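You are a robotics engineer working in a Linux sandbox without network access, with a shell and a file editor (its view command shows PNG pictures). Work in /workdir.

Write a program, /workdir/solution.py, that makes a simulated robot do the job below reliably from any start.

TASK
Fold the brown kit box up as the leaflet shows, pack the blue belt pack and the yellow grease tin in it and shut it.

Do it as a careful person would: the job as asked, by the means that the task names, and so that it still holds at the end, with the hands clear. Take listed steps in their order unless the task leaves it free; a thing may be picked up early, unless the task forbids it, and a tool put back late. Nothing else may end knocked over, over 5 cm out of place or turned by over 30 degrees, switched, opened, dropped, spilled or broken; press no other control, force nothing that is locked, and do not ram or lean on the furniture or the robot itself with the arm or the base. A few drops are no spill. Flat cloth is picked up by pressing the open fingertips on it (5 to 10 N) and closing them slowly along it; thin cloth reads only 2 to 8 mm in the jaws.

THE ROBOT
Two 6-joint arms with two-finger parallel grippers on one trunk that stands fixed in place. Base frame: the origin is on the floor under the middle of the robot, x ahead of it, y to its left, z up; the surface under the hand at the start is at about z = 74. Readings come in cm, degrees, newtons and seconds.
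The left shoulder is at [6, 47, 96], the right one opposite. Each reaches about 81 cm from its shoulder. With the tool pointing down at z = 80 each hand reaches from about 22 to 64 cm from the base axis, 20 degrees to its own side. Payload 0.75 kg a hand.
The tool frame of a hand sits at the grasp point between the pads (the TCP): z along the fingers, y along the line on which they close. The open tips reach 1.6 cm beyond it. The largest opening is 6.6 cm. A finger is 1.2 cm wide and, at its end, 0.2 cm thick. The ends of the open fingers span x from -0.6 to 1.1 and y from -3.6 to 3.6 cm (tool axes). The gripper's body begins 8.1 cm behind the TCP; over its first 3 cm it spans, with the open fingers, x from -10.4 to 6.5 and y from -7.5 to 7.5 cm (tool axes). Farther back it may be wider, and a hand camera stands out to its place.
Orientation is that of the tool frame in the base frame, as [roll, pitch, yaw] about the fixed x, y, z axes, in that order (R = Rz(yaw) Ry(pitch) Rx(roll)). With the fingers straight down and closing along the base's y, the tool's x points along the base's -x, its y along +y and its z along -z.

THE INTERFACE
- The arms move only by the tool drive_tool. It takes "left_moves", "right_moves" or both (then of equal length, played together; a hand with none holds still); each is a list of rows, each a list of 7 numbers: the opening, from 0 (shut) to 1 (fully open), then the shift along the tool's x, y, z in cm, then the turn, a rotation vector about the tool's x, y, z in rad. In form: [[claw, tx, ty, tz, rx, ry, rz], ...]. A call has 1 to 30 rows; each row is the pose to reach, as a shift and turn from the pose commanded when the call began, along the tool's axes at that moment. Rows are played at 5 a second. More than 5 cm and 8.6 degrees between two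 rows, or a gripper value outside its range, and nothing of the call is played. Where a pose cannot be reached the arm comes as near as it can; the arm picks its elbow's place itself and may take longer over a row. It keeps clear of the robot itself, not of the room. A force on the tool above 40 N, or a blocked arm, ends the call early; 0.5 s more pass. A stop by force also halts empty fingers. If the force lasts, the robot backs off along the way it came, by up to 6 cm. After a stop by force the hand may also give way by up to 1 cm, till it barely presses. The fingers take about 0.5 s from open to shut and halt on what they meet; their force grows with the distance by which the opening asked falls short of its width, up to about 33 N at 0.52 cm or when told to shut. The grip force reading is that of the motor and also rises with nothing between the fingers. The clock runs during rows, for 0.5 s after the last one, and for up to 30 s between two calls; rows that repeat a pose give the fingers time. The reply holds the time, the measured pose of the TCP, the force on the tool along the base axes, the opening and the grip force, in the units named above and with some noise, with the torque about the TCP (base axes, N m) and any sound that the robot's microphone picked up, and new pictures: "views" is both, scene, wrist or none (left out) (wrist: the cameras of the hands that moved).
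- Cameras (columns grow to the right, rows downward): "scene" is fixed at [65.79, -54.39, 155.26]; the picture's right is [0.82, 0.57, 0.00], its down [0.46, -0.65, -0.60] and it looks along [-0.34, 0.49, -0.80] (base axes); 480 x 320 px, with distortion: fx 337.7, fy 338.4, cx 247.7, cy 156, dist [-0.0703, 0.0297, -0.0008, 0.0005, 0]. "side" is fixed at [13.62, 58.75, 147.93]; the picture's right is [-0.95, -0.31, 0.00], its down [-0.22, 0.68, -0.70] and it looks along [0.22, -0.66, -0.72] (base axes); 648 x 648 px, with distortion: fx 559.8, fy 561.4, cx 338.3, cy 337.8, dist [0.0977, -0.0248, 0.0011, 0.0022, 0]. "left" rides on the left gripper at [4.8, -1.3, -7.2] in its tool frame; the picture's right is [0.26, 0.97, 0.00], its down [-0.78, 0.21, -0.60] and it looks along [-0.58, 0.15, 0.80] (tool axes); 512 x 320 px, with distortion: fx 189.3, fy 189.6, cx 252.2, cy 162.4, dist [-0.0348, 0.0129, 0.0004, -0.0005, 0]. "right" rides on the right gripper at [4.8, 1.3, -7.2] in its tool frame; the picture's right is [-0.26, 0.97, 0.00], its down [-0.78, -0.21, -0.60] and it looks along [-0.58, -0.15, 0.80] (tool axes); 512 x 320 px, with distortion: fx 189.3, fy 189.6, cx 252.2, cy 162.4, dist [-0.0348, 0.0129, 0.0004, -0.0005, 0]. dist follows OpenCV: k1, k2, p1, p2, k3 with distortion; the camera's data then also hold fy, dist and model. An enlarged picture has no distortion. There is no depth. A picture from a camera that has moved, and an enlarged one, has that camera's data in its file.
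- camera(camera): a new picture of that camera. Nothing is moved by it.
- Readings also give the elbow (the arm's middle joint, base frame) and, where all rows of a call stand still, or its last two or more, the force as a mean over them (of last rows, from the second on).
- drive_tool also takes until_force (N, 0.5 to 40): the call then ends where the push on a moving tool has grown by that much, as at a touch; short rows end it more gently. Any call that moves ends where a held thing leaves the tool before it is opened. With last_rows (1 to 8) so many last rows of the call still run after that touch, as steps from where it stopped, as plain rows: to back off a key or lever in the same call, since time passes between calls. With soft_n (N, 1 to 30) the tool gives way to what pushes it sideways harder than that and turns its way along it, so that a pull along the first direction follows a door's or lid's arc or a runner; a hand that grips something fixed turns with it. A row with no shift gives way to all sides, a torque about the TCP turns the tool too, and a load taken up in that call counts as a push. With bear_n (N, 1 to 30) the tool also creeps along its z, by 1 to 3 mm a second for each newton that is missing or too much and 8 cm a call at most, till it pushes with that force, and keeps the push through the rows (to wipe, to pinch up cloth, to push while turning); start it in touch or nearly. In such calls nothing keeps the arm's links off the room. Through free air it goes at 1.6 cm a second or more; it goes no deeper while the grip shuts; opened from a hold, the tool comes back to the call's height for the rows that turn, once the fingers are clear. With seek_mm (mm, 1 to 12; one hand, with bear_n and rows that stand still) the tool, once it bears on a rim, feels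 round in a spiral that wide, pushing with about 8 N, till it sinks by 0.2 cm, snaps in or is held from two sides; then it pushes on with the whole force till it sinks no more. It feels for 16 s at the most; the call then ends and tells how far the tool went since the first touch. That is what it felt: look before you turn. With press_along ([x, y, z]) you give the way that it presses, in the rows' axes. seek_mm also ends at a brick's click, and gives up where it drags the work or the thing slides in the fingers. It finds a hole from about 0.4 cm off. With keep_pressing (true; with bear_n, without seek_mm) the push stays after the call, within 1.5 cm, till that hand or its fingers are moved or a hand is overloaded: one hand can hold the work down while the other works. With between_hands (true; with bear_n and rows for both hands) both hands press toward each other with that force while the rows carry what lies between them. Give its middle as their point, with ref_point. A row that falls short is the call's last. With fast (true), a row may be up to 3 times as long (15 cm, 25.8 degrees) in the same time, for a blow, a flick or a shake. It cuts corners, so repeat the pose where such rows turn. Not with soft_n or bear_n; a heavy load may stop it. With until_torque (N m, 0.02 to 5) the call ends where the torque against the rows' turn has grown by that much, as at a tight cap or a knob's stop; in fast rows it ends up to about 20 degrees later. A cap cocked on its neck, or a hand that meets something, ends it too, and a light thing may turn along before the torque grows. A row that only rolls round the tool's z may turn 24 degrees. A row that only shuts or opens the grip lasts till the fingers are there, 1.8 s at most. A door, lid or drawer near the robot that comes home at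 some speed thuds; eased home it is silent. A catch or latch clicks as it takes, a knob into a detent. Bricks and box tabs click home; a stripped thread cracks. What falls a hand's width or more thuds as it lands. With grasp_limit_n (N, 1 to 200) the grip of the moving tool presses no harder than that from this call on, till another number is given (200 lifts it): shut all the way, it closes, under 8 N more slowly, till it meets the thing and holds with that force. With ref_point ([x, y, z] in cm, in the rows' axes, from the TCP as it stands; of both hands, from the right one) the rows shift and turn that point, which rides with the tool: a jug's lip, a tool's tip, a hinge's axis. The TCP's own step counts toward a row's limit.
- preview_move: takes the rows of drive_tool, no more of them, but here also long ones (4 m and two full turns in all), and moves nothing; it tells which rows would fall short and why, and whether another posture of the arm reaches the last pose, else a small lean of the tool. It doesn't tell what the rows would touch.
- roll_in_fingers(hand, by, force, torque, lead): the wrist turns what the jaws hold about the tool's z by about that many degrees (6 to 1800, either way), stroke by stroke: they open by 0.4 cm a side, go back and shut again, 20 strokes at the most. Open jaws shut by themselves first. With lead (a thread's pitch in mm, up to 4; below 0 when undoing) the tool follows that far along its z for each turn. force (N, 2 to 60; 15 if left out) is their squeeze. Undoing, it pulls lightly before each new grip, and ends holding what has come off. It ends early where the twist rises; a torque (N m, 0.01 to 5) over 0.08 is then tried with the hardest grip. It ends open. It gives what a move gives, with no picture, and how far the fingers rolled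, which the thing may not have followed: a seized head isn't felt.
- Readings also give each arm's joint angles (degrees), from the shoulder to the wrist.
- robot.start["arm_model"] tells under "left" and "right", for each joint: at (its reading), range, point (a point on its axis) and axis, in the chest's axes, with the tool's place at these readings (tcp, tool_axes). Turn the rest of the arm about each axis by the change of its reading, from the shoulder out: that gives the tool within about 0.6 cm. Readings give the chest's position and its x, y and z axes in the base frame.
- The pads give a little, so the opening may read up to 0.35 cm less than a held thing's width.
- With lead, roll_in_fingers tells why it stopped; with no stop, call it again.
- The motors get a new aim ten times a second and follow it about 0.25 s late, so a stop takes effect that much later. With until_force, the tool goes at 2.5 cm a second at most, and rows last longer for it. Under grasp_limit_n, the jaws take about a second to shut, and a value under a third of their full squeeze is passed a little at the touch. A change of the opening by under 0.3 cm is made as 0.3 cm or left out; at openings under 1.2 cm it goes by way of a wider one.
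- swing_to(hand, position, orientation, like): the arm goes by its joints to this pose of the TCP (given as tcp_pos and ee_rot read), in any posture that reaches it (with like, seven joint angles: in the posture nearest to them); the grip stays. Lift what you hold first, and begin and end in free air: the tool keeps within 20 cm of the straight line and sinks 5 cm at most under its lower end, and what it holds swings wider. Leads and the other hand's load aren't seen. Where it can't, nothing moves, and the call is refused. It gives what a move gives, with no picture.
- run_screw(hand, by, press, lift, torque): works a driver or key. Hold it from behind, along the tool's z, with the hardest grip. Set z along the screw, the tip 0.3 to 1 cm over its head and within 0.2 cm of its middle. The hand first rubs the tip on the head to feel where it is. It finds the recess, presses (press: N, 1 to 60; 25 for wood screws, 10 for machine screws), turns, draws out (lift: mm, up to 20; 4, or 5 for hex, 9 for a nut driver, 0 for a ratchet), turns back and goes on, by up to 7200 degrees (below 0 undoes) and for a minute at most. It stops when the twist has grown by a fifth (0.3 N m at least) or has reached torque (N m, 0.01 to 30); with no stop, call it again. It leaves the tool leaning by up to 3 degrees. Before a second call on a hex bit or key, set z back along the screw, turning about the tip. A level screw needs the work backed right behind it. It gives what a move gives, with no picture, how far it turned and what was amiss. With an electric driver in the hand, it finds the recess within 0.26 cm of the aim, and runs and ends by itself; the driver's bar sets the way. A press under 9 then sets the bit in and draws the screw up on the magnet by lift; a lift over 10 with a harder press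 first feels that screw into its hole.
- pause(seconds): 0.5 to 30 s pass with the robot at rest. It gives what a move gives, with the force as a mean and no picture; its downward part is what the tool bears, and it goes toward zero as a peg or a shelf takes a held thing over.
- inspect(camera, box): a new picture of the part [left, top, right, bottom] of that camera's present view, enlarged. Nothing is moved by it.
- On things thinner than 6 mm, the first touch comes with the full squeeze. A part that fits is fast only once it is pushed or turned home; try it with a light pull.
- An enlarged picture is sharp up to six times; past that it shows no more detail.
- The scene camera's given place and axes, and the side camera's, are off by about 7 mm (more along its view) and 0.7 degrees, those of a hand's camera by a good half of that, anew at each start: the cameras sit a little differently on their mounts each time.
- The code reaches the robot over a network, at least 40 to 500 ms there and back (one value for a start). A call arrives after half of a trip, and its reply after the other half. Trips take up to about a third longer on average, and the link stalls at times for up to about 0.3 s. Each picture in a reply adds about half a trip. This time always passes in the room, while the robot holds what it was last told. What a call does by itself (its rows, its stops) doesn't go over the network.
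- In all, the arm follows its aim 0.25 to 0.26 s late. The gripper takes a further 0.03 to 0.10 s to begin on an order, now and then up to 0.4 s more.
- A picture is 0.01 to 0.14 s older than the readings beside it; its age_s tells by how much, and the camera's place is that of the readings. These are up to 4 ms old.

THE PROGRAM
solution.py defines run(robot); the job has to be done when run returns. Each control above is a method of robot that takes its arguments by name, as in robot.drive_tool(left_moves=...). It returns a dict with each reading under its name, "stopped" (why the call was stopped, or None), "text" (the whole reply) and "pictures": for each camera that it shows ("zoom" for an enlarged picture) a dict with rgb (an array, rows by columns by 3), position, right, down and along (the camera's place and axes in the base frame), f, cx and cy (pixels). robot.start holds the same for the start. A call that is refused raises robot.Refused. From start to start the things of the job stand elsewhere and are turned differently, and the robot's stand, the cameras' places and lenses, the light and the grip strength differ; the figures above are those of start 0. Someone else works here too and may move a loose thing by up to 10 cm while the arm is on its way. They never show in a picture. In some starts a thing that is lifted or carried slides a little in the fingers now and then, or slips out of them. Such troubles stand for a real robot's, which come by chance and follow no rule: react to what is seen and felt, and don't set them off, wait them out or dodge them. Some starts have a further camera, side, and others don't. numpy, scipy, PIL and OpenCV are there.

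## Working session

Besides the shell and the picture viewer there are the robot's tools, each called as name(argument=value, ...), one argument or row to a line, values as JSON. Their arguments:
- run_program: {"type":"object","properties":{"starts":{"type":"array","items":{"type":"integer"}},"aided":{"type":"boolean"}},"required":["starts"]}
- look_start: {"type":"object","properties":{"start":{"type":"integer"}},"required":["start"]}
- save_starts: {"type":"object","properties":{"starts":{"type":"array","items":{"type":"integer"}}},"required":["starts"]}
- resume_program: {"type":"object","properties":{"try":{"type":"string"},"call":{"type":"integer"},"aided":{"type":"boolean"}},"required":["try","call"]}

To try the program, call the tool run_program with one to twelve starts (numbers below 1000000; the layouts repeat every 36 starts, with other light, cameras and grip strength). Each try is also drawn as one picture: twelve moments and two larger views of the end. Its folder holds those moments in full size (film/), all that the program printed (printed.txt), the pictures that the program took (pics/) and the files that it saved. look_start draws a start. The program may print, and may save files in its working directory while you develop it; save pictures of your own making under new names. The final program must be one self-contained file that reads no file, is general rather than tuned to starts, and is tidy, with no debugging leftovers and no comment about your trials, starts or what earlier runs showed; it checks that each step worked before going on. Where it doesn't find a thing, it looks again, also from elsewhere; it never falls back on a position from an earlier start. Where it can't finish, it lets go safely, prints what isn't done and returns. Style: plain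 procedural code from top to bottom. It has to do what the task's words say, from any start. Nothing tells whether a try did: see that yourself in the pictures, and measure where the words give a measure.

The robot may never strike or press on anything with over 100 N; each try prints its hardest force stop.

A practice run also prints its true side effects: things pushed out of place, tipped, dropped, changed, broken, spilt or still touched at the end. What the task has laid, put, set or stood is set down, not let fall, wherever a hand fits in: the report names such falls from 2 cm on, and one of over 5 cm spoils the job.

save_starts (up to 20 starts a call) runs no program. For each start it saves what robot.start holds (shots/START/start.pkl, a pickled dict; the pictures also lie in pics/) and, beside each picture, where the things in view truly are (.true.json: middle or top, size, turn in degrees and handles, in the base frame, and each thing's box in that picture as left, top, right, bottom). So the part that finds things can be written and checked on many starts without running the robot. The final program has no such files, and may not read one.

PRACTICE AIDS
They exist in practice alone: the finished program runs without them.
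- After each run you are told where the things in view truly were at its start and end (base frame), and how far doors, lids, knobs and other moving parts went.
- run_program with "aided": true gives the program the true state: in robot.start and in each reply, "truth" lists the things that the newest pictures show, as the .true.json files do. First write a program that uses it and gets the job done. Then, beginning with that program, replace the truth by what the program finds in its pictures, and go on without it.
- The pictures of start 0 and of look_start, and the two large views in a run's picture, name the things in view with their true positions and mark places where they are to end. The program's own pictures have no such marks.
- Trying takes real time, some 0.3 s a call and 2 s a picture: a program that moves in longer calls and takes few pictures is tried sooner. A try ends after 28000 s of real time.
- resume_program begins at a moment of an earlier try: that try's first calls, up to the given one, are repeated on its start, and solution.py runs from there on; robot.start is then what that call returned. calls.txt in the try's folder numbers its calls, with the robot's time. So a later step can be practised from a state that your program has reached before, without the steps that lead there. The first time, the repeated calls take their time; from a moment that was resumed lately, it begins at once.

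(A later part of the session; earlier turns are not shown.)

```bash
cd /workdir; cat src/d_room.py src/g_plan.py src/h_shift.py
```

```text
# ---------------------------------------------------------------- keeping clear of things

# An arm is a row of balls: three for each finger, the camera, the gripper's body, and the forearm.
FINGER_BALLS = [(0.25, 0.3, 0.4, 0.75), (0.2, 0.7, -1.8, 1.4), (0.2, 1.2, -5, 2.2)]
HAND_BALLS = np.array([(x, s * y, z, r) for s in (1, -1) for x, y, z, r in FINGER_BALLS]
                      + [(4.8, 0, -8.2, 1.8)] + [(0, y, -9.6, 2.2) for y in (-5.5, -2.7, 0, 2.7, 5.5)]
                      + [(-8.6, 0, -11.5, 3), (-4.5, 0, -12.5, 2.5), (0, 0, -13, 3.6), (0, 0, -17, 3.2)])
RADII = np.r_[HAND_BALLS[:, 3], np.full(7, 3.3)]
PLATE = vec(17, 83.5)  # the front and the top of the plate that the arms stand on; they keep 1 cm off it


def hand_balls(hand, p, R, grip):
    local = HAND_BALLS[:, :3] + np.zeros(np.shape(grip) + (1, 1))
    local[..., :6, 1] += np.multiply.outer(grip, vec(1, 1, 1, -1, -1, -1) * OPENING / 2)
    local[..., 6, 1] = 1.3 * SIGN[hand]
    return p[..., None, :] + local @ np.swapaxes(R, -1, -2)


def balls(hand, q, grip):
    p, R, points, _ = links(hand, q)
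    forearm = np.linspace(points[..., 3, :], points[..., 2, :], 7, axis=-2)
    return np.concatenate([hand_balls(hand, p, R, grip), forearm], -2)


def arm_gap(ones, others):
    """How far each of some postures of one arm stays from all of some postures of the other."""
    gaps = cdist(ones.reshape(-1, 3), others.reshape(-1, 3)) - np.resize(RADII, others.size // 3)
    return (gaps.min(1).reshape(ones.shape[:-1]) - RADII).min(-1)


def leaflet_gap(points):
    """How far points are from the leaflet and the stand behind it."""
    if now.leaflet is None:
        return np.full(points.shape[:-1], np.inf)
    local = (points - now.leaflet.foot) @ now.leaflet.axes
    local[..., 0] = np.abs(local[..., 0])
    return length(np.maximum(local - (21.3, 29.8, 0), 0)) - now.leaflet.doubt


def thing_gap(thing, points):
    local = np.abs((points - vec(*thing.pose[:2], TABLE)) @ rot_z(thing.pose[2]))
    return length(np.maximum(local - thing.size * (0.5, 0.5, 1), 0))


def plate_gap(points):
    return length(np.maximum(points[..., ::2] - PLATE, 0)) - 1


def room_gap(centres, things=None):
    """How far an arm's balls stay from the table, the robot's plate, the leaflet and the loose things."""
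    gaps = [np.where(np.arange(len(RADII)) < 6, np.inf, centres[..., 2] - TABLE), leaflet_gap(centres), plate_gap(centres)]
    gaps += [thing_gap(thing, centres) + 0.3 for thing in (now.things if things is None else things)]
    return (np.min(gaps, 0) - RADII).min(-1)


def make_patches():
    """Points spread over each panel."""
    patches = {}
    for name, panel in PANELS.items():
        low, high = panel.outline.min(0), panel.outline.max(0)
        spots = grid(*(np.linspace(a + 0.01, b - 0.01, int((b - a) / 0.8) + 2) for a, b in zip(low, high)))
        patches[name] = np.array([(u, v, CARD / 2) for u, v in spots
                                  if cv2.pointPolygonTest(panel.outline.astype(np.float32), (u, v), True) > -0.3])
    return patches


PATCHES = make_patches()


def card_points(bends=None, skip=()):
    """Points all over the card, in the box frame, with some creases changed and what hangs on others left out."""
    return np.vstack([PATCHES[name] @ A.T + b for name, (A, b) in placements({**now.angles, **(bends or {})}).items()
                      if not set(chain(name)) & set(skip)])


def raised(points):
    return cKDTree(np.vstack([points[points[:, 2] > 0.7], (0, 0, -99)]))


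def card_gap(centres, card, touchable=None):
    """How far balls in the box frame stay from the raised card; the fingers may have less of it to avoid."""
    def gap(tree, part):
        return (tree.query(centres[..., part, :], distance_upper_bound=9)[0] - RADII[part]).min(-1)

    return np.minimum(gap(touchable or card, slice(6)) + 0.6, gap(card, slice(6, centres.shape[-2])))


def joint_cost(q):
    """How awkward postures are (near a limit, or with a straight elbow or wrist): 0 when easy."""
    margin = np.degrees(np.minimum(q - Q_LOW - np.radians([0, 0, 21, 0, 116, 0]), Q_HIGH - q).min(-1)) - 7
    cost = np.maximum(0, 1 - margin / 18) + 0.1 * np.maximum(0, np.abs(q[..., 3]) - 1) + 0.05 * np.abs(q[..., 5])
    return np.where(margin >= 0, cost, np.inf)


def tightness(gap, enough):
    return np.where(gap < 0, np.inf, 2 * np.maximum(0, 1 - gap / enough) ** 2)


def free_gap(hand, q, grip, card):
    """How close postures come to anything at all, the other arm included; a load is a ball round the fingertips."""
    other = now.arm[OTHER[hand]]
    centres = balls(hand, q, grip)
    tips = (centres[..., 0, :] + centres[..., 3, :]) / 2
    at_tips = np.min([card.query(in_box(tips))[0], leaflet_gap(tips), plate_gap(tips), tips[..., 2] - TABLE - 1], 0)
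    return np.min([arm_gap(centres, balls(OTHER[hand], other.q, other.grip)) - 1, room_gap(centres),
                   card_gap(in_box(centres), card), centres[..., :6, 2].min(-1) - TABLE - 1,
                   at_tips - now.arm[hand].load], 0)


def rest_joints(hand, x=30, y=36, z=100):
    return inverse(hand, vec(x, -y * SIGN[hand], z), DOWN)


def ways_out(hand, q, grip):
    """Short paths from a posture up into free air."""
    p, R = forward(hand, q)
    start = step(q, grip)
    yield [start]
    for height, direction in product((4, 8, 12, 17), (UP, -R[:, 2])):
        try:
            path = [start] + line(hand, [(p + direction * height, R, grip)], 2.0, start)
        except Trouble:
            continue
        qs = np.array([row.q for row in path])
        if np.minimum(qs - Q_LOW, Q_HIGH - qs).min() > 0.02 and np.abs(np.diff(qs, axis=0)).max() < 0.5:
            yield path


def route(hand, q, grip):
    """A path to a posture that keeps clear of everything, as far as its two ends allow."""
    def gap(path):
        return free_gap(hand, np.array([row.q for row in path]), np.array([row.grip for row in path]), card).min()

    arm, card = now.arm[hand], raised(card_points())
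    ends = []
    for end in ((arm.q, arm.grip), (q, grip)):
        paths = list(ways_out(hand, *end))
        allowed = min(1.0, gap(paths[0])) - 0.15
        ends.append([(path, len(path) + 40 * max(0, allowed - gap(path))) for path in paths])
    vias = [[]] + [[rest_joints(hand, *place)] for place in ((34, 22, 98), (30, 36, 100), (30, 40, 108))]
    options = [(a + b + 12 * i, up, via, down[::-1]) for (up, a), (down, b) in product(*ends)
               for i, via in enumerate(vias)]
    best = np.inf, None
    for cost, up, via, down in sorted(options, key=lambda option: option[0]):
        if cost >= best[0]:
            break
        qs = [up[-1].q, *via, down[0].q]
        across = [row for a, b in zip(qs, qs[1:]) for row in glide(hand, a, b, grip)]
        cost += 40 * max(0, 2 - gap(up[-1:] + across))
        if cost < best[0]:
            best = cost, up[1:] + across + down[1:]
    return best[1]


def travel(hand, q, grip, rest=0):
    """Move through free air to a posture and check that the arm got there."""
    play({hand: route(hand, q, grip)}, rest)
    if length(forward(hand, true_joints(hand))[0] - forward(hand, q)[0]) > 2:
        take_over(hand)
        raise Trouble("the %s arm was held up on its way" % hand)


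def let_go(hand):
    """Ease off, and lift the fingers from what they pressed on."""
    arm = now.arm[hand]
    if arm.hold:
        p, R = forward(hand, true_joints(hand))
        arm.hold = None
        play({hand: line(hand, [(p + UP * 0.1, R, arm.grip), (p + UP * 1.6, R, arm.grip)])}, rest=0)


def retire(hand):
    let_go(hand)
    if np.abs(now.arm[hand].q - rest_joints(hand)).max() > 0.1:
        travel(hand, rest_joints(hand), 1)



# ---------------------------------------------------------------- finding room for both hands

HOLD_FORCE = 18
HOLDING = attitudes((0, 15, 30, 43), 8)
FLOOR_PLACES = grid((-6, -3, 0, 3, 6), (-5.5, -2, 2, 5.5))
LID_PLACES = grid((-6, -3, 0, 3, 6), (16.5, 19.5, 22.5, 25))
FRONT_PLACES = grid((-6, 0, 6), (-10.3,))


def stop(tip, R, grip, side=0, push=(0, 0, 0), bends=None):
    """A place for a fingertip, with the tool's axes and a force to exert, all in the box frame.
    The stops that tell how the card is bent at that moment are the ones checked for room."""
    return SimpleNamespace(tip=vec(*tip), R=R, grip=grip, side=side, push=vec(*push), bends=bends)


def in_world(s, pose=None):
    R, t = box_axes(pose)
    tcp = s.tip - s.R @ (TIP + vec(0, s.side * s.grip * OPENING / 2, 0))
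    return t + R @ tcp, R @ s.R, s.grip, R @ s.push


def tip_drop(R):
    """How far a fingertip's lowest corner lies under its middle."""
    return 0.62 * abs(R[2, 0]) + 0.1 * abs(R[2, 1]) + 0.04


def bundle(ways, cards):
    """Ways (cost, stops) as arrays, with what it costs each hand to pass the card at each checked stop."""
    keys = [[s for s in stops if s.bends is not None] for _, stops in ways]
    tip, R, grip, side, push = (np.array([[getattr(s, field) for s in stops] for stops in keys])
                                for field in ("tip", "R", "grip", "side", "push"))
    tcp = tip - R @ TIP - R[..., 1] * (side * grip * OPENING / 2)[..., None]
    costs = {}
    for hand in HANDS:
        centres = hand_balls(hand, tcp, R, grip)
        gaps = [card_gap(centres[:, k], *trees) for k, trees in enumerate(cards)]
        costs[hand] = vec(*(cost for cost, _ in ways)) + tightness(np.min(gaps, 0), 2)
    return SimpleNamespace(stops=[stops for _, stops in ways], costs=costs, tip=tip, tcp=tcp, R=R, grip=grip, push=push)


def holds_on(places, force=HOLD_FORCE):
    """Ways in which shut fingers may press on the card; staying where a hand presses already is the cheapest."""
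    ways = [(0.5 * np.arccos(-R[2, 2]), [stop((x, y, CARD + tip_drop(R)), R, 0, 0, -force * UP, {})])
            for x, y in places for R in HOLDING]
    held = [now.arm[hand].hold for hand in HANDS if now.arm[hand].hold]
    return ways + [(-0.5, [s]) for s in held if length(places - s.tip[:2]).min() < 1]


def make_job(name, ways, holds, state):
    """A piece of work for one hand while the other holds the card, with the creases as in state.
    Each help by that other hand comes with the checked stops of the work during which it is given."""
    bends = [s.bends for s in ways[0][1] if s.bends is not None]
    points = [card_points({**state, **bent}) for bent in bends]
    cards = [(raised(all_of_it), raised(card_points({**state, **bent}, bent))) for all_of_it, bent in zip(points, bends)]
    around = [(raised(np.vstack(points)),)] * sum(s.bends is not None for s in holds[0][1])
    work = bundle(ways, cards)
    for plan in now.failed:  # a way that has been tried in vain, and those much like it, are less welcome
        if plan.job.name == name:
            work.costs[plan.hand] += 0.5 * np.exp(-4 * np.abs(work.R - work.R[plan.index]).max((1, 2, 3)))
    return SimpleNamespace(name=name, work=work, helps=[(bundle(holds, around), slice(None))], card=np.vstack(points)[::3])


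def table_gap(points):
    return points @ now.edge.axes[:, 0] - now.edge.distance


def postures(hand, ways, pose, index=slice(None)):
    R, t = box_axes(pose)
    return inverse(hand, ways.tcp[index] @ R.T + t, R @ ways.R[index])


def rate(hand, ways, pose, things, limit=np.inf):
    """The ways that a hand can take with the box at a pose, cheapest first: index, cost and the balls swept."""
    R, t = box_axes(pose)
    index = np.flatnonzero(ways.costs[hand] < limit)
    q = postures(hand, ways, pose, index)
    cost = ways.costs[hand][index] + joint_cost(q).max(1)
    keep = (cost < limit) & (np.abs(np.diff(q, axis=1)).max((1, 2), initial=0) < 1.5)
    index, q, cost = index[keep], q[keep], cost[keep]
    swept, tips = balls(hand, q, ways.grip[index]), ways.tip[index] @ R.T + t
    cost += tightness(room_gap(swept, things).min(1), 2)
    cost += np.where(tips[..., 2] < TABLE + 1, tightness(table_gap(tips) + 1, 3), 0).max(1)
    k = np.argmax(length(ways.push[0]))  # the robot keeps clear of itself where its arms are told to be
    told = balls(hand, q[:, k] + joint_torques(hand, q[:, k], ways.push[index, k] @ R.T) / STIFFNESS, ways.grip[index, k])
    cost += tightness((plate_gap(told) - RADII).min(-1) - 0.3, 0.5)
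    order = np.argsort(cost)[:np.sum(cost < limit)]
    return index[order], cost[order], np.concatenate([swept, told[:, None]], 1)[order]


def card_room(points, pose):
    """The cost of having card at these points of the box frame, for the leaflet and the plate."""
    R, t = box_axes(pose)
    points = points @ R.T + t
    under_plate = np.hypot(np.maximum(points[:, 0] - PLATE[0], 0), np.maximum(PLATE[1] - 2.5 - points[:, 2], 0))
    return 0.5 * tightness(min(leaflet_gap(points).min() + 0.5, under_plate.min() - 1), 2.5)


def choose(job, pose, things, limit=np.inf):
    """The best hand and way for a job, and the best ways for the other hand to help."""
    best = SimpleNamespace(job=job, cost=limit, hand=None)
    base = card_room(job.card, pose)
    for hand in HANDS if base < limit else ():
        works = rate(hand, job.work, pose, things, best.cost - base)
        if len(works[0]) == 0:
            continue
        rated = [rate(OTHER[hand], ways, pose, things, best.cost - base - works[1][0]) for ways, _ in job.helps]
        for i, cost, swept in list(zip(*works))[:12]:
            total, helps = base + cost, []
            for (ways, during), (index, costs, held) in zip(job.helps, rated):
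                twist = np.cross(job.work.tip[i] - ways.tip[index[:400], :1], job.work.push[i])[:, during, 2]
                costs = costs[:400] + np.abs(twist).max(1, initial=0) / 50
                near = np.flatnonzero(total + costs < best.cost)
                if len(near) == 0:
                    break
                costs = costs[near] + tightness(arm_gap(held[near], swept[during]).min(1) - 1.5, 3)
                total, helps = total + costs.min(), helps + [ways.stops[index[near[costs.argmin()]]]]
            if total < best.cost and len(helps) == len(rated):
                best = SimpleNamespace(job=job, cost=total, hand=hand, index=i, stops=job.work.stops[i], swept=swept,
                                       helps=helps)
    return best


def approach(hand, s, above=1.5):
    p, R, grip, _ = in_world(s)
    q = inverse(hand, p + UP * above, R)
    if np.isnan(q).any():
        raise Trouble("the %s hand can't reach" % hand)
    travel(hand, q, grip)


def follow(hand, stops, pace=0.8, **options):
    play({hand: line(hand, [in_world(s) for s in stops], pace)}, **options)


def bearing(hand, push=(0, 0, 0)):
    """Rows for the holding hand to bear down, and to push sideways as well."""
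    arm = now.arm[hand]
    return line(hand, [(*forward(hand, arm.q), arm.grip, way(*(arm.hold.push + push)))])


def touch_down(hand, s):
    """Set the fingers lightly on a place; tell whether they came to rest at its height."""
    approach(hand, s)
    follow(hand, [stop(s.tip, s.R, 0, 0, -2 * UP)], 0.6)
    now.arm[hand].hold = s
    return abs(tip_at(hand)[2] - s.tip[2]) < 0.55


def take_hold(plan):
    """Have the other hand hold the card for a plan; tell whether it does so where it should."""
    holder, s = OTHER[plan.hand], plan.helps[0][0]
    if now.arm[holder].hold is s and length(tip_at(holder) - s.tip) < 1:
        follow(holder, [s], rest=0)
        return True
    let_go(holder)
    retire(plan.hand)
    landed = touch_down(holder, s)
    if landed:
        play({holder: bearing(holder)})
    else:
        retire(holder)
    before = world(*s.tip)
    look_at_box()
    return landed and now.arm[holder].hold is s and length(world(*s.tip) - before) < 1

# ---------------------------------------------------------------- sliding the box

DRAG_FORCE = 11
TRUNK = 10  # card that is pushed under the robot's plate must stay this far ahead
EASY = 2.6  # for a plan that costs more, the box is first slid to a better place
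SPAN = vec(1, 1, 22)  # how far the card's ends go for each change of its pose


def slide_is_clear(rim, goal, things):
    """Whether the card gets to a pose without nearing the leaflet, the table's edge, the robot or a loose thing."""
    def gaps(pose):
        R, t = box_axes(pose)
        points = rim @ R.T + t
        return vec(leaflet_gap(points).min(), table_gap(t) - 8, points[:, 0].min() - TRUNK,
                   *(thing_gap(thing, points).min() for thing in things))

    allowed = np.minimum(gaps(now.box) - 0.2, 1.3)
    return all((gaps(pose) >= allowed).all() for pose in np.linspace(goal, now.box, 8)[:-1])


def best_pose(jobs, things):
    """The pose within a straight slide at which the first job can be done and the next ones are easiest."""
    square = np.pi * np.round(now.box[2] / np.pi)
    poses = grid(range(27, 55, 3), range(-20, 21, 4), square + np.radians(np.arange(-36, 49, 12)))
    efforts = length((poses - now.box) * SPAN) / 20
    rim = folded(RIM_PANEL, RIM, now.angles)[::2, 0]
    best = SimpleNamespace(cost=np.inf, pose=None)
    for total, pose in zip(np.sort(efforts), poses[np.argsort(efforts)]):
        if total >= best.cost or not slide_is_clear(rim, pose, things):
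            continue
        first = choose(jobs[0], pose, things, min(2 * EASY, 1 + (best.cost - total) / 2))
        total += 2 * max(0, first.cost - 1) if first.hand else np.inf
        for job in jobs[1:]:
            if total < best.cost:
                total += max(0, choose(job, pose, things, EASY).cost - 1) * 0.6
        if total < best.cost:
            best = SimpleNamespace(cost=total, pose=pose, plan=first)
    return best


def drag_holds(goal):
    """Places far apart at which both hands can press on the card all the way to a pose, or None."""
    places = [places for name, places in (("floor", FLOOR_PLACES), ("back", LID_PLACES), ("front", FRONT_PLACES))
              if now.angles[name] < 8 and not (name == "floor" and now.packed)]
    if not places:
        return None
    ways = bundle(holds_on(np.vstack(places), DRAG_FORCE), [(raised(card_points()),)])
    options = []
    for hand in HANDS:
        costs = np.full((3, len(ways.stops)), np.inf)
        swept = np.zeros((3, len(ways.stops), len(RADII), 3))
        rolls = []
        for k, pose in enumerate(np.linspace(now.box, goal, 3)):
            index, costs_there, swept_there = rate(hand, ways, pose, now.things, 3)
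            costs[k, index], swept[k, index] = costs_there, swept_there[:, 0]
            rolls.append(postures(hand, ways, pose)[:, 0, 5])
        costs[:, np.ptp(rolls, axis=0) > 2] = np.inf
        index = np.argsort(costs.max(0))[:400]
        options.append((index, costs.max(0)[index], swept[:, index]))
    (lefts, left_costs, left_swept), (rights, right_costs, right_swept) = options
    best = 8, None
    for k, left in enumerate(lefts):
        total = left_costs[k] + right_costs + 25 / (length(ways.tip[rights, 0] - ways.tip[left, 0]) + 0.1)
        near = np.flatnonzero(total < best[0])
        if len(near):
            gaps = np.min([arm_gap(ones[near], other[k]) for ones, other in zip(right_swept, left_swept)], 0)
            total = total[near] + tightness(gaps - 1.5, 3)
            if total.min() < best[0]:
                best = total.min(), {"left": ways.stops[left][0], "right": ways.stops[rights[near[total.argmin()]]][0]}
    return best[1]


def drag(holds, goal):
    """Press on the card with both hands and slide it to a pose."""
    for hand in HANDS:
        retire(hand)
    if all(touch_down(hand, s) for hand, s in holds.items()):
        poses = np.linspace(now.box, goal, int(length((goal - now.box) * SPAN) / 0.8) + 2)
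        paths = {}
        for hand, s in holds.items():
            places = [in_world(s, pose) for pose in poses]
            ahead = 0.45 * DRAG_FORCE * unit(places[-1][0] - places[0][0] + 1e-6)
            paths[hand] = line(hand, places[:1] + [(p, R, grip, push + ahead) for p, R, grip, push in places])
        play(paths, rest=2)
        now.box = goal
    for hand in HANDS:
        let_go(hand)
    look_at_box()


def slide_box(goal):
    """Slide the box to a pose, in as many legs as it takes."""
    for hand in HANDS:
        let_go(hand)
    far = np.inf
    for _ in range(7):
        before, far = far, length((goal - now.box) * SPAN)
        if not 1.8 < far < before - 1:
            return
        legs = (now.box + (goal - now.box) * share * min(1, 18 / far) for share in (1, 0.5, 0.25))
        holds, leg = next(((holds, leg) for leg in legs for holds in [drag_holds(leg)] if holds), (None, None))
        if not holds:
            return
        drag(holds, leg)
```

```bash
cd /workdir; cat src/i_fold.py src/l_run.py
```

```text
# ---------------------------------------------------------------- raising walls, wings and the flap

PRISE_FORCE, PRESS_FORCE = 12, 30
SKEWS = (0, 12, -12, 24, -24, 36, -36, 46, -46)
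# For each kind of panel: how far it is bent, with what force at the most, and the angle at which it then rests.
FOLDS = {"side": (170, 22, 90), "wing": (172, 15, 92), "flap": (136, 9, 75), "top": (120, 0, 0)}


def along_edge(out, skew, side, lean):
    """Axes for a hand whose fingers close across an edge, with the finger on one side outermost:
    tilted along the edge by skew, and outward by lean."""
    skew, lean = np.radians([skew, lean])
    down = -np.sin(lean) * out - np.cos(lean) * UP
    return frame(np.cos(skew) * down + np.sin(skew) * vec(-out[1], out[0], 0),
                 side * (np.cos(lean) * out - np.sin(lean) * UP))


def spoke(out, angle):
    return out * np.cos(np.radians(angle)) + UP * np.sin(np.radians(angle))


def hinge(name):
    """The foot of a crease's middle, the way out from it, and how far out the edge lies that it is lifted by."""
    panel = PANELS["inner" if name == "top" else name]
    return panel.pivot * (1, 1, 0), panel.out, ((panel.outline - panel.pivot[:2]) @ panel.out[:2]).max()


def prise_stops(name, shift, R, side):
    """The outer finger comes down on the table and slides against a flat panel's edge."""
    root, out, width = hinge(name)
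    root = root + shift * PANELS[name].axis + UP * tip_drop(R)
    return [stop(root + out * (width + 0.8) + 0.3 * UP, R, 1, side, bends={}),
            stop(root + out * (width + 0.8), R, 1, side, -2.5 * UP),
            stop(root + out * width, R, 1, side, -6 * out - 2 * UP),
            stop(root + width * spoke(out, 20), R, 1, side, -PRISE_FORCE * out, {name: 20}),
            stop(root + width * spoke(out, 60), R, 1, side, bends={name: 60})]


def crease_stops(name, shift, R, side):
    """The outer finger gets under a lifted panel and turns it well past upright, since card springs back."""
    def at(radius, angle, rise, push=(0, 0, 0), bends=None):
        return stop(root + radius * spoke(out, angle) + UP * rise, R, 1, side, push, bends)

    (root, out, width), most = hinge(name), FOLDS[kind(name)][0]
    root = root + shift * PANELS[name].axis + UP * tip_drop(R)
    stops = [at(width + 0.9, 0, 0.35, bends={name: 20})]
    stops += [at(width, a, -1.4, -3 * out, {name: a} if a == 90 else None) for a in range(20, 91, 14)]
    stops += [at(width - 1.4, a, 0.4 * np.sin(np.radians(a - 90)), a / 30 * spoke(out, a + 90), {name: a} if a == most else None)
              for a in np.linspace(90, most, 6)[1:]]
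    return stops + [at(width, most - 25, 0.6), at(width, min(115, most - 25), 2.2, bends={name: 90})]


def panel_job(name, state):
    out = PANELS[name].out
    shifts = -out[0] * vec(1, 3) if name in WINGS else (0, -3, 3)
    ways = [(abs(skew) / 90 + abs(shift) / 15 + (lean > 7) * 0.15 + (second != 10) * 0.2,
             prise_stops(name, shift, along_edge(out, skew, side, lean), side)
             + crease_stops(name, shift, along_edge(out, skew, side, second), side))
            for shift, skew, side, (lean, second) in product(shifts, SKEWS, (1, -1), ((7, 10), (7, 0), (14, 10), (14, 22)))]
    places = LID_PLACES if "lid" in chain(name) else FLOOR_PLACES
    return make_job(name, ways, holds_on(places), state)


def prise_once(hand, name, stops, top):
    """Press a fingertip against a panel's edge and lift it by friction; tell how high it got."""
    (_, out, width), R, side, holder = hinge(name), stops[0].R, stops[0].side, OTHER[hand]

    def at(angle, facing, lift):
        press = PRISE_FORCE * np.interp(facing, (45, 75), (1, 0.3))
        return stop(root + width * spoke(out, angle), R, 1, side,
                    lift * spoke(out, facing + 90) - press * spoke(out, 0.9 * facing))

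    play({hand: line(hand, [in_world(s) for s in stops[:2]], 0.5)}, rest=0)
    play({hand: line(hand, [in_world(stops[2])], 0.5), holder: bearing(holder, 3 * out)})
    start, held = tip_at(hand, side) - width * out, tip_at(holder)
    root, angle = start, 0
    arc = [at(0, 0, -1)] + [at(a, a, a / 4) for a in (4, 8, 12)]
    for _ in range(9):
        counter = 0.75 * PRISE_FORCE * out * np.cos(np.radians(angle))
        play({hand: line(hand, [in_world(s) for s in arc], 0.6), holder: bearing(holder, counter)}, rest=0)
        here, root = tip_at(hand, side), start + out * np.clip((tip_at(holder) - held) @ out, -2, 0)
        along, high = (here - root) @ out, here[2] - root[2]
        if np.hypot(along, high) < width - 1:
            break
        angle = np.degrees(np.arctan2(high, along))
        if angle > top - 4:
            break
        arc = [at(min(angle + ahead, top), angle + 0.7 * ahead, 3.5) for ahead in (5, 10, 15)]
    clear = stops[0].tip + 0.2 * out + UP * (high + 0.3)
    back = [in_world(stop(p, R, 1, side)) for p in (here + 0.3 * (clear - here), clear)]
    play({hand: line(hand, back), holder: bearing(holder)}, rest=0)
    return angle


def prise(plan, top):
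    """Bring the hand to a panel's edge, and lift that if it lies flat; tell whether there is room under it."""
    lifted = sum(now.angles[name] for name in chain("inner" if plan.job.name == "top" else plan.job.name)) > 14
    approach(plan.hand, plan.stops[5 * lifted], 1.2)
    return lifted or any(prise_once(plan.hand, plan.job.name, plan.stops, top) > 0.65 * top for _ in range(3))


def push_home(hand, s, most, near=0.3):
    """Push harder the way that a stop pushes, up to some force, till the finger has got near that stop."""
    arm, along = now.arm[hand], unit(s.push)
    while (s.tip - tip_at(hand, s.side)) @ along > near and length(arm.push) < most:
        play({hand: [step(arm.q, arm.grip, arm.push + 3 * way(*along))]}, rest=1)


def raise_panel(plan):
    """Lift a panel, crease it, and see how it stands."""
    hand, name = plan.hand, plan.job.name
    _, force, resting = FOLDS[kind(name)]
    if prise(plan, 56):
        follow(hand, plan.stops[5:-2], 0.7)
        push_home(hand, plan.stops[-3], force)
        follow(hand, plan.stops[-2:], rest=0)
        now.angles.update({name: resting, **ears_of(name, -38)})
    look_at_box(name)


# ---------------------------------------------------------------- turning the ears in

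def ear_stops(name, first, side):
    """Take an ear between the pads and turn it round its crease. As card springs back, the hand then comes down
    astride the ear and the side wall, and squeezes the one against the other."""
    def radial(angle):
        return vec(-s * np.sin(np.radians(angle)), end * np.cos(np.radians(angle)), 0)

    def pinch(angle, width, rise=0, push=0, bends=None):
        heading = np.clip(angle, 10, 105)
        across = radial(heading + 90)
        tip = root + 3.9 * radial(angle) + 0.6 * radial(heading) + UP * rise
        return stop(tip, frame(-UP, -side * across), width / OPENING, 0, push * across, bends)

    def astride(angle, rise=0, push=0, bends=None):
        tip = root + 3.8 * radial(angle) - 0.9 * radial(angle + 90) + (0.3 * s, 0, rise)
        width = np.interp(angle, (100, 120, 135), (11, 9.7, 9.4)) - s * tip[0]
        return stop(tip, square, width / OPENING, -side, push * radial(angle + 90), bends)

    _, s, end = name
    root, square = vec(9.15 * s, 7.32 * end, 2.9), frame(-UP, vec(side * s, 0, 0))
    stops = [pinch(first, 5.5, 3.5, bends={}), pinch(first, 5.5, bends={name: first}), pinch(max(first, 10), 0)]
    stops += [pinch(max(a, first), 0, 0, 1.5, {name: a} if a in (50, 115) else None) for a in (25, 50, 75, 100, 115)]
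    stops += [pinch(90, 0), pinch(68, 0), pinch(68, 2), pinch(68, 2, 3.5, bends={name: 68}),
              astride(40, 3.5), astride(40)]
    stops += [astride(a, 0, (a - 60) / 20) for a in (70, 90, 105, 120, 135, 150)]
    squeeze = stop(root + (-0.7 * s, -3.5 * end, 0), square, 0, bends={name: 160, ("side", s): 90})
    return stops + [squeeze, astride(135), astride(110), astride(80), astride(80, 3.5, bends={name: 90})]


def ear_job(name, state):
    return make_job(name, [(0, ear_stops(name, state[name], side)) for side in (1, -1)], holds_on(FLOOR_PLACES), state)


def turn_ear(plan):
    """Turn an ear in; unless the pads feel it both at first and at last, see where it is."""
    hand, name, stops = plan.hand, plan.job.name, plan.stops
    approach(hand, stops[0], 0.1)
    follow(hand, stops[:3], rest=3)
    felt = jaws(hand) > 0.08
    if felt:
        follow(hand, stops[3:20], rest=0)
        follow(hand, stops[20:21], rest=6, squeeze=8)
        felt = 0.6 < jaws(hand) < 2.8
        follow(hand, stops[21:], rest=0)
    else:
        follow(hand, stops[1::-1], rest=0)
    now.angles[name] = 90 if felt else 50
    look_at_box(None if felt else name)


# ---------------------------------------------------------------- the front wall and its roll

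def lift_stops(R):
    """Pinch the upright inner wall, and carry it round the front wall's crease and part of the way back."""
    def at(angle, width, push=0, rise=0, bend=None):
        tip = vec(0, -7.66, 3.9 + rise + tip_drop(R)) + 5.3 * spoke(-BACK, angle)
        return stop(tip, R, width / OPENING, 0, push * spoke(-BACK, angle + 90), bend and rolled(angle, bend))

    return ([at(0, 0, bend=90)] + [at(a, 0, 3) for a in (15, 30, 45, 60, 75)]
            + [at(90, 0, 4, bend=5), at(72, 0), at(55, 0), at(55, 2), at(55, 2, rise=3.5, bend=40)])


def lift_job(name, state):
    ways = [(abs(skew) / 90 + (lean > 7) * 0.15,
             prise_stops(name, 0, along_edge(-BACK, skew, side, lean), side)
             + crease_stops(name, 0, along_edge(-BACK, skew, side, 5), side)[:-2]
             + lift_stops(along_edge(-BACK, skew, side, 0)))
            for skew, side, lean in product(SKEWS, (1, -1), (7, 14))]
    return make_job(name, ways, holds_on(FLOOR_PLACES), {**state, "front": 0})


def lift_front(plan):
    """Raise the front wall by its inner wall, so that it stays up enough for fingers to get under it."""
    hand, lifting = plan.hand, plan.stops[-11:]
    if prise(plan, 72):
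        follow(hand, plan.stops[5:-11] + lifting[:1], 0.7, rest=3)
        now.angles.update(rolled(0, 60))
        if jaws(hand) > 0.08:
            follow(hand, lifting[1:], 0.7, rest=0)
            now.angles.update(rolled(40, 42))
        else:
            follow(hand, [stop(lifting[0].tip + UP * rise, lifting[0].R, 0.3) for rise in (0, 4)], rest=0)
    look_at_box("front")


def roll_stops(state, x, skew, side):
    """The inner finger bends the inner wall over, the outer one pushes the front wall upright, and only then is
    the inner wall rolled down behind the ears. In the end the double wall is loosely between the pads."""
    def at(y, z, width, lean=0, push=(0, 0), bends=None):
        R = along_edge(-BACK, skew, side, lean)
        return stop((x, y, z + tip_drop(R)), R, width / OPENING, -side, (0, *push), bends)

    def on_wall(front, bend, width=6, off=0, bends=None):
        normal = spoke(-BACK, front + bend + 90)
        tip = vec(0, -7.66, 0) + 5.9 * spoke(-BACK, front) + 3 * spoke(-BACK, front + bend) - (0.15 + off) * normal
        return at(*tip[1:], width, 30, (0, 0) if off else 1.5 * normal[1:], bends)

    front, bend = (state["front"], state["top"] + state["inner"]) if state["front"] > 10 else (40, 40)
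    stops = [on_wall(front, bend, off=1.8, bends=rolled(front, bend))]
    stops += [on_wall(*angles) for angles in np.linspace((front, bend), (62, 102), 4)[:3]] + [on_wall(62, 102, 4.2)]
    stops += [at(-6, 6.5, 4.2, 30, (1.5, -1.5)), at(-4.45, 6.5, 4.2, 30, (5, -1.5), rolled(90, 80))]
    stops += [at(-4.5, 6.3, 4.2, 28, (1, -1.5)), at(-4.35, 5.2, 4, 18, (0.5, -2)), at(-4.5, 4.2, 3.7, 8, (0, -2.5)),
              at(-4.9, 3.1, 3.3, 2, (-1, -2)), at(-5.4, 2.2, 2.9, 0, (-1.5, -1.5)), at(-5.3, 0.8, 3, push=(0, -2))]
    return stops + [at(-6.3, 0.7, 1.6, push=(-1, -2)), at(-6.95, 0.7, 0.75, push=(0, -1), bends=rolled(90, 180)),
                    at(-6.3, 0.8, 2.2), at(-6.3, 7, 2.2, bends=rolled(90, 180))]


def roll_job(name, state):
    """While one hand holds the rolled wall, the other presses on its top, best with the fingertips across it."""
    ways = [(abs(skew) / 60 + abs(x) / 20, roll_stops(state, x, skew, side))
            for x, skew, side in product((0, 4, -4), SKEWS[:5], (1, -1))]
    job = make_job(name, ways, holds_on(FLOOR_PLACES), state)
    presses = [(0.3 * np.arccos(-R[2, 2]) + R[1, 2] ** 2 + 0.5 * (1 - abs(R[1, 0])),
                [stop((x, -6.95, 5.7 + tip_drop(R)), R, 0, 0, -PRESS_FORCE * UP, {})])
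               for x in (-7, -4, 4, 7) for R in HOLDING]
    shut = {**state, **rolled(90, 180)}
    job.helps.append((bundle(presses, [(raised(card_points(shut)), raised(card_points(shut, ["front", *SIDES])))]), [2, 3]))
    return job


def press_tabs(hand, stops, press):
    """Press on the rolled wall's top with the other hand, here and there across it, and try the jaws at several
    widths till the tabs find their slots. The press stays on till the first hand has left."""
    presser = OTHER[hand]
    let_go(presser)
    approach(presser, press)
    aside = tip_at(hand, stops[0].side)[1] - press.tip[1]
    for shift in (0, 0.7, -0.7):
        tip = press.tip + (aside + shift) * BACK
        follow(presser, [stop(tip + 1.2 * UP, press.R, 0), stop(tip, press.R, 0, 0, -5 * UP)], 0.5)
        if tip_at(presser)[2] > tip[2] - 0.6:
            follow(presser, [stop(tip, press.R, 0, 0, press.push)], rest=2)
            for width in (1.1, 0.6, 1.1, 0.45, 1.1, 0.7, 1.2, 0, 1.1, 0.6):
                if now.clicks < 2 and tip_at(presser)[2] > tip[2] - 1.2:
                    play({hand: [step(now.arm[hand].q, width / OPENING)]}, rest=3)
        if now.clicks >= 2:
            break
        follow(presser, [stop(tip + UP * rise, press.R, 0) for rise in (0, 1.2)], rest=0)
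    follow(hand, stops[1:], rest=0)
    follow(presser, [stop(tip + UP * rise, press.R, 0) for rise in (0.6, 2.5)], rest=0)


def lock_front(plan):
    """Push the front wall up till it is felt to meet the sides, and roll the inner wall in.
    It is locked when both tabs click home."""
    hand, side = plan.hand, plan.stops[0].side
    now.clicks = 0
    approach(hand, plan.stops[0], 0.1)
    follow(hand, plan.stops[:7], 0.7, rest=2)
    aside = np.clip(tip_at(hand, -side)[1] + 7.8, -0.7, 0.7) * BACK
    stops = [stop(s.tip + aside, s.R, s.grip, side, s.push) for s in plan.stops[7:]]
    follow(hand, stops[:2], 0.7)
    for s in stops[2:6]:
        follow(hand, [s], 0.7)
        if tip_at(hand, side)[2] > s.tip[2] + 2:
            follow(hand, [stop((s.tip[0], y, z), s.R, 0.8, side) for y, z in ((-4.5, 6), (-6, 12))], rest=0)
            now.angles.update(rolled(45, 70))
            break
        push_home(hand, s, 10, 0.8)
    else:
        follow(hand, stops[6:8], 0.7, rest=3)
        now.angles.update(rolled(90, 180))
        press_tabs(hand, stops[7:], plan.helps[1][0])
        now.angles.update(rolled(50, 110))
    if now.clicks >= 2:
        now.locked = [name for name in PANELS if kind(name) in ("front", "top", "inner", "side")]
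        now.locked += [("ear", s, -1) for s in (1, -1)]
        now.angles.update(dict.fromkeys(now.locked, 90))
    look_at_box(None if now.locked else "front")

# ---------------------------------------------------------------- the whole job

# For each kind of crease: how the work is planned, how it is done, and the angle that it leaves.
WORK = {"side": (panel_job, raise_panel, 88), "ear": (ear_job, turn_ear, 90), "top": (lift_job, lift_front, 42),
        "front": (roll_job, lock_front, 90), "wing": (panel_job, raise_panel, 90),
        "flap": (panel_job, raise_panel, 75), "lid": (lid_job, shut_lid, 90)}
LEAST = {"side": 85, "ear": 62, "top": 24, "wing": 84, "flap": 62}  # the least angles at which creases have to rest


def jobs_for(names, later=()):
    """Jobs for some creases as the card is now, and for later ones as it will be by then."""
    jobs = [WORK[kind(name)][0](name, now.angles) for name in names]
    state = {**now.angles, **{name: WORK[kind(name)][2] for name in names}}
    for name in later:
        jobs.append(WORK[kind(name)][0](name, state))
        state[name] = WORK[kind(name)][2]
    return jobs


def make_room(jobs):
    """Slide the box to where the next jobs are easier; loose things that bar every such place are set aside."""
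    loose = [thing.name for thing in now.things if thing.name not in now.packed]
    for aside in [[]] + [[name] for name in loose] + [loose]:
        best = best_pose(jobs, [thing for thing in now.things if thing.name in loose and thing.name not in aside])
        if best.pose is not None:
            break
    else:
        return
    swept = best.plan.swept.reshape(-1, 3)
    needed = [card_points() @ R.T + t for R, t in map(box_axes, np.linspace(now.box, best.pose, 4))]
    needed = np.vstack(needed + [swept[swept[:, 2] < TABLE + 5]])
    if all(set_aside(thing, needed) for thing in now.things if thing.name in aside):
        slide_box(best.pose)


def next_plan(names, later=()):
    """A plan for the easiest of some creases; the box is moved first if none of them is easy where it is."""
    for limit in (EASY, 1.5 * EASY, 3 * EASY, np.inf):
        jobs = jobs_for(names)
        plan = min((choose(job, now.box, now.things, limit) for job in jobs), key=lambda plan: plan.cost)
        if plan.hand:
            return plan
        if np.isfinite(limit):
            make_room(jobs_for(names, later))
    raise Trouble("there is no room to work on the %s" % kind(names[0]))


def still_open(names):
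    """Which of some creases still want work; the front wall has to be lifted before it can be locked."""
    if names == ["front"]:
        return [] if now.locked else ["top"] if now.angles["front"] < LEAST["top"] else names
    if names == ["lid"]:
        return [] if now.shut else now.angles["back"] < 8 and still_open(WINGS) or names
    return [name for name in names if now.angles[name] < LEAST[kind(name)]]


def fold(names, later=()):
    """Fold some creases, the easiest first, each till it is seen or felt to be done."""
    name, troubled, now.failed = names[0], False, []
    for _ in range(len(names) + 8):
        try:
            if troubled:
                look_at_box(name)
            troubled, left = False, still_open(names)
            if not left:
                return
            plan = next_plan(left, [crease for crease in later if crease not in left])
            name = plan.job.name
            now.failed.append(plan)
            if take_hold(plan):
                WORK[kind(name)][1](plan)
        except Trouble as trouble:
            print("Trying again, since", trouble)
            troubled = True
    if troubled or still_open(names):
        raise Trouble("the %s won't fold" % kind(name))


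def pack_things():
    next_plan(["lid"])
    for hand in HANDS:
        let_go(hand)
    for thing in now.things:
        pack(thing)


def run(robot):
    now.robot, now.reading = robot, robot.start
    now.arm = {hand: SimpleNamespace(offset=np.zeros(6), hold=None, load=0) for hand in HANDS}
    now.angles = dict.fromkeys(PANELS, 0.0)
    now.box, now.leaflet, now.things, now.packed = np.zeros(3), None, [], []
    now.locked, now.clicks, now.shut, now.failed = [], 0, False, []
    for hand in HANDS:
        note_camera(hand, robot.start["pictures"][hand])
        take_over(hand)
    steps = [("finding the blank and the things", survey),
             ("raising the sides", fold, SIDES, EARS + ["top", "front"]),
             ("turning the ears in", fold, EARS, ["top", "front"]),
             ("raising and locking the front wall", fold, ["front"], ["front"]),
             ("raising the lid's wings and flap", fold, WINGS + ["flap"], ["lid"]),
             ("packing", pack_things),
             ("shutting the lid", fold, ["lid"])]
    try:
        while steps:
            steps[0][1](*steps[0][2:])
            steps.pop(0)
        print("The box is folded, packed and shut.")
    except (Trouble, robot.Refused) as trouble:
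        print("Stopped, since %s. Not done: %s." % (trouble, ", ".join(step[0] for step in steps)))
    for hand in HANDS:
        try:
            retire(hand)
        except (Trouble, robot.Refused) as trouble:
            print("The %s hand stays where it is, since %s." % (hand, trouble))
```

resume_program(
  try="078_start39",
  call=241,
  aided=true,
)

```text
start 39: the program ran to its end; ended at 751 s after 39 calls; force stops 1, the hardest at 40 N; side effects: none; picture: runs/080_start39/film.png
truly, at the start (base frame, cm): brown kit box middle [39.1, 1.7, 74.1], turned 22.0 degrees; blue belt pack middle [39.9, -28.1, 75.0], turned -62.0 degrees; brown kit box inside top [39.0, 1.9, 74.3], turned 22.0 degrees; yellow grease tin middle [59.2, -22.9, 75.0], turned 170.0 degrees; brown kit box inner wall middle [45.2, -13.3, 74.1], turned to -0.0 degrees (shut 90.0, open 0.0); brown kit box left front ear middle [32.0, -12.2, 74.1], turned to -0.0 degrees (shut 90.0, open 0.0); brown kit box wall top middle [44.1, -10.6, 74.1], turned to -0.0 degrees (shut 90.0, open 0.0); brown kit box front wall middle [43.0, -7.8, 74.1], turned to -0.0 degrees (shut 90.0, open 0.0); brown kit box left back ear middle [24.3, 6.8, 74.1], turned to 0.0 degrees (shut 90.0, open 0.0); brown kit box back wall middle [35.2, 11.3, 74.1], turned to -0.0 degrees (shut 90.0, open 0.0); brown kit box left side middle [28.1, -2.7, 74.1], turned to 0.0 degrees (shut 90.0, open 0.0); brown kit box left lid wing middle [21.4, 16.6, 74.1], turned to 0.0 degrees (shut 90.0, open 0.0); brown kit box lid middle [31.5, 20.4, 74.1], turned to -0.0 degrees (shut 90.0, open 0.0); brown kit box right front ear middle [53.9, -3.3, 74.1], turned to -0.0 degrees (shut 90.0,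 open 0.0); brown kit box right back ear middle [46.1, 15.7, 74.1], turned to 0.0 degrees (shut 90.0, open 0.0); brown kit box right side middle [50.0, 6.2, 74.1], turned to -0.0 degrees (shut 90.0, open 0.0)
truly, at the end (base frame, cm): brown kit box middle [38.4, -0.3, 74.1], turned -14.0 degrees; blue belt pack middle [39.9, -28.1, 75.0], turned -62.0 degrees; brown kit box inside top [38.4, -0.1, 74.3], turned -14.0 degrees; yellow grease tin middle [59.2, -22.9, 75.0], turned 170.0 degrees; brown kit box left front ear middle [30.6, -5.9, 76.8], turned to 89.6 degrees (shut 90.0, open 0.0); brown kit box wall top middle [36.6, -7.4, 79.5], turned to 84.9 degrees (shut 90.0, open 0.0); brown kit box left side middle [29.4, 1.9, 76.8], turned to 89.4 degrees (shut 90.0, open 0.0); brown kit box inner wall middle [36.7, -7.0, 76.9], turned to 94.3 degrees (shut 90.0, open 0.0); brown kit box front wall middle [36.5, -7.7, 76.8], turned to 89.5 degrees (shut 90.0, open 0.0); brown kit box right front ear middle [42.7, -8.9, 76.8], turned to 89.6 degrees (shut 90.0, open 0.0); brown kit box left back ear middle [34.0, 8.3, 76.8], turned to 90.3 degrees (shut 90.0, open 0.0); brown kit box right side middle [47.3, -2.4, 76.8], turned to 89.1 degrees (shut 90.0, open 0.0); brown kit box right back ear middle [46.2, 5.4, 76.8], turned to 90.0 degrees (shut 90.0, open 0.0); brown kit box back wall middle [40.8, 9.8, 74.2], turned to 0.2 degrees (shut 90.0, open 0.0); brown kit box left lid wing middle [32.8, 22.1, 74.2], turned to 0.6 degrees (shut 90.0, open 0.0); brown kit box lid middle [43.1, 19.3, 74.2], turned to -0.3 degrees (shut 90.0, open 0.0)
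truly, parts that move: brown kit box inner wall turns from 90 (shut) to 0 (open) degrees: -0 at the start, -0.1 to 124.1 on the way, 94.3 at the end; brown kit box left front ear turns from 90 (shut) to 0 (open) degrees: -0 at the start, -77.7 to 172 on the way, 89.6 at the end; brown kit box wall top turns from 90 (shut) to 0 (open) degrees: -0 at the start, -0.1 to 84.9 on the way, 84.9 at the end; brown kit box front wall turns from 90 (shut) to 0 (open) degrees: -0 at the start, -0.1 to 90.6 on the way, 89.5 at the end; brown kit box left back ear turns from 90 (shut) to 0 (open) degrees: 0 at the start, -77.6 to 172 on the way, 90.3 at the end; brown kit box back wall turns from 90 (shut) to 0 (open) degrees: -0 at the start, -0.4 to 0.6 on the way, 0.2 at the end; brown kit box left side turns from 90 (shut) to 0 (open) degrees: 0 at the start, 0 to 160.9 on the way, 89.4 at the end; brown kit box left lid wing turns from 90 (shut) to 0 (open) degrees: 0 at the start, 0 to 0.6 on the way, 0.6 at the end
```

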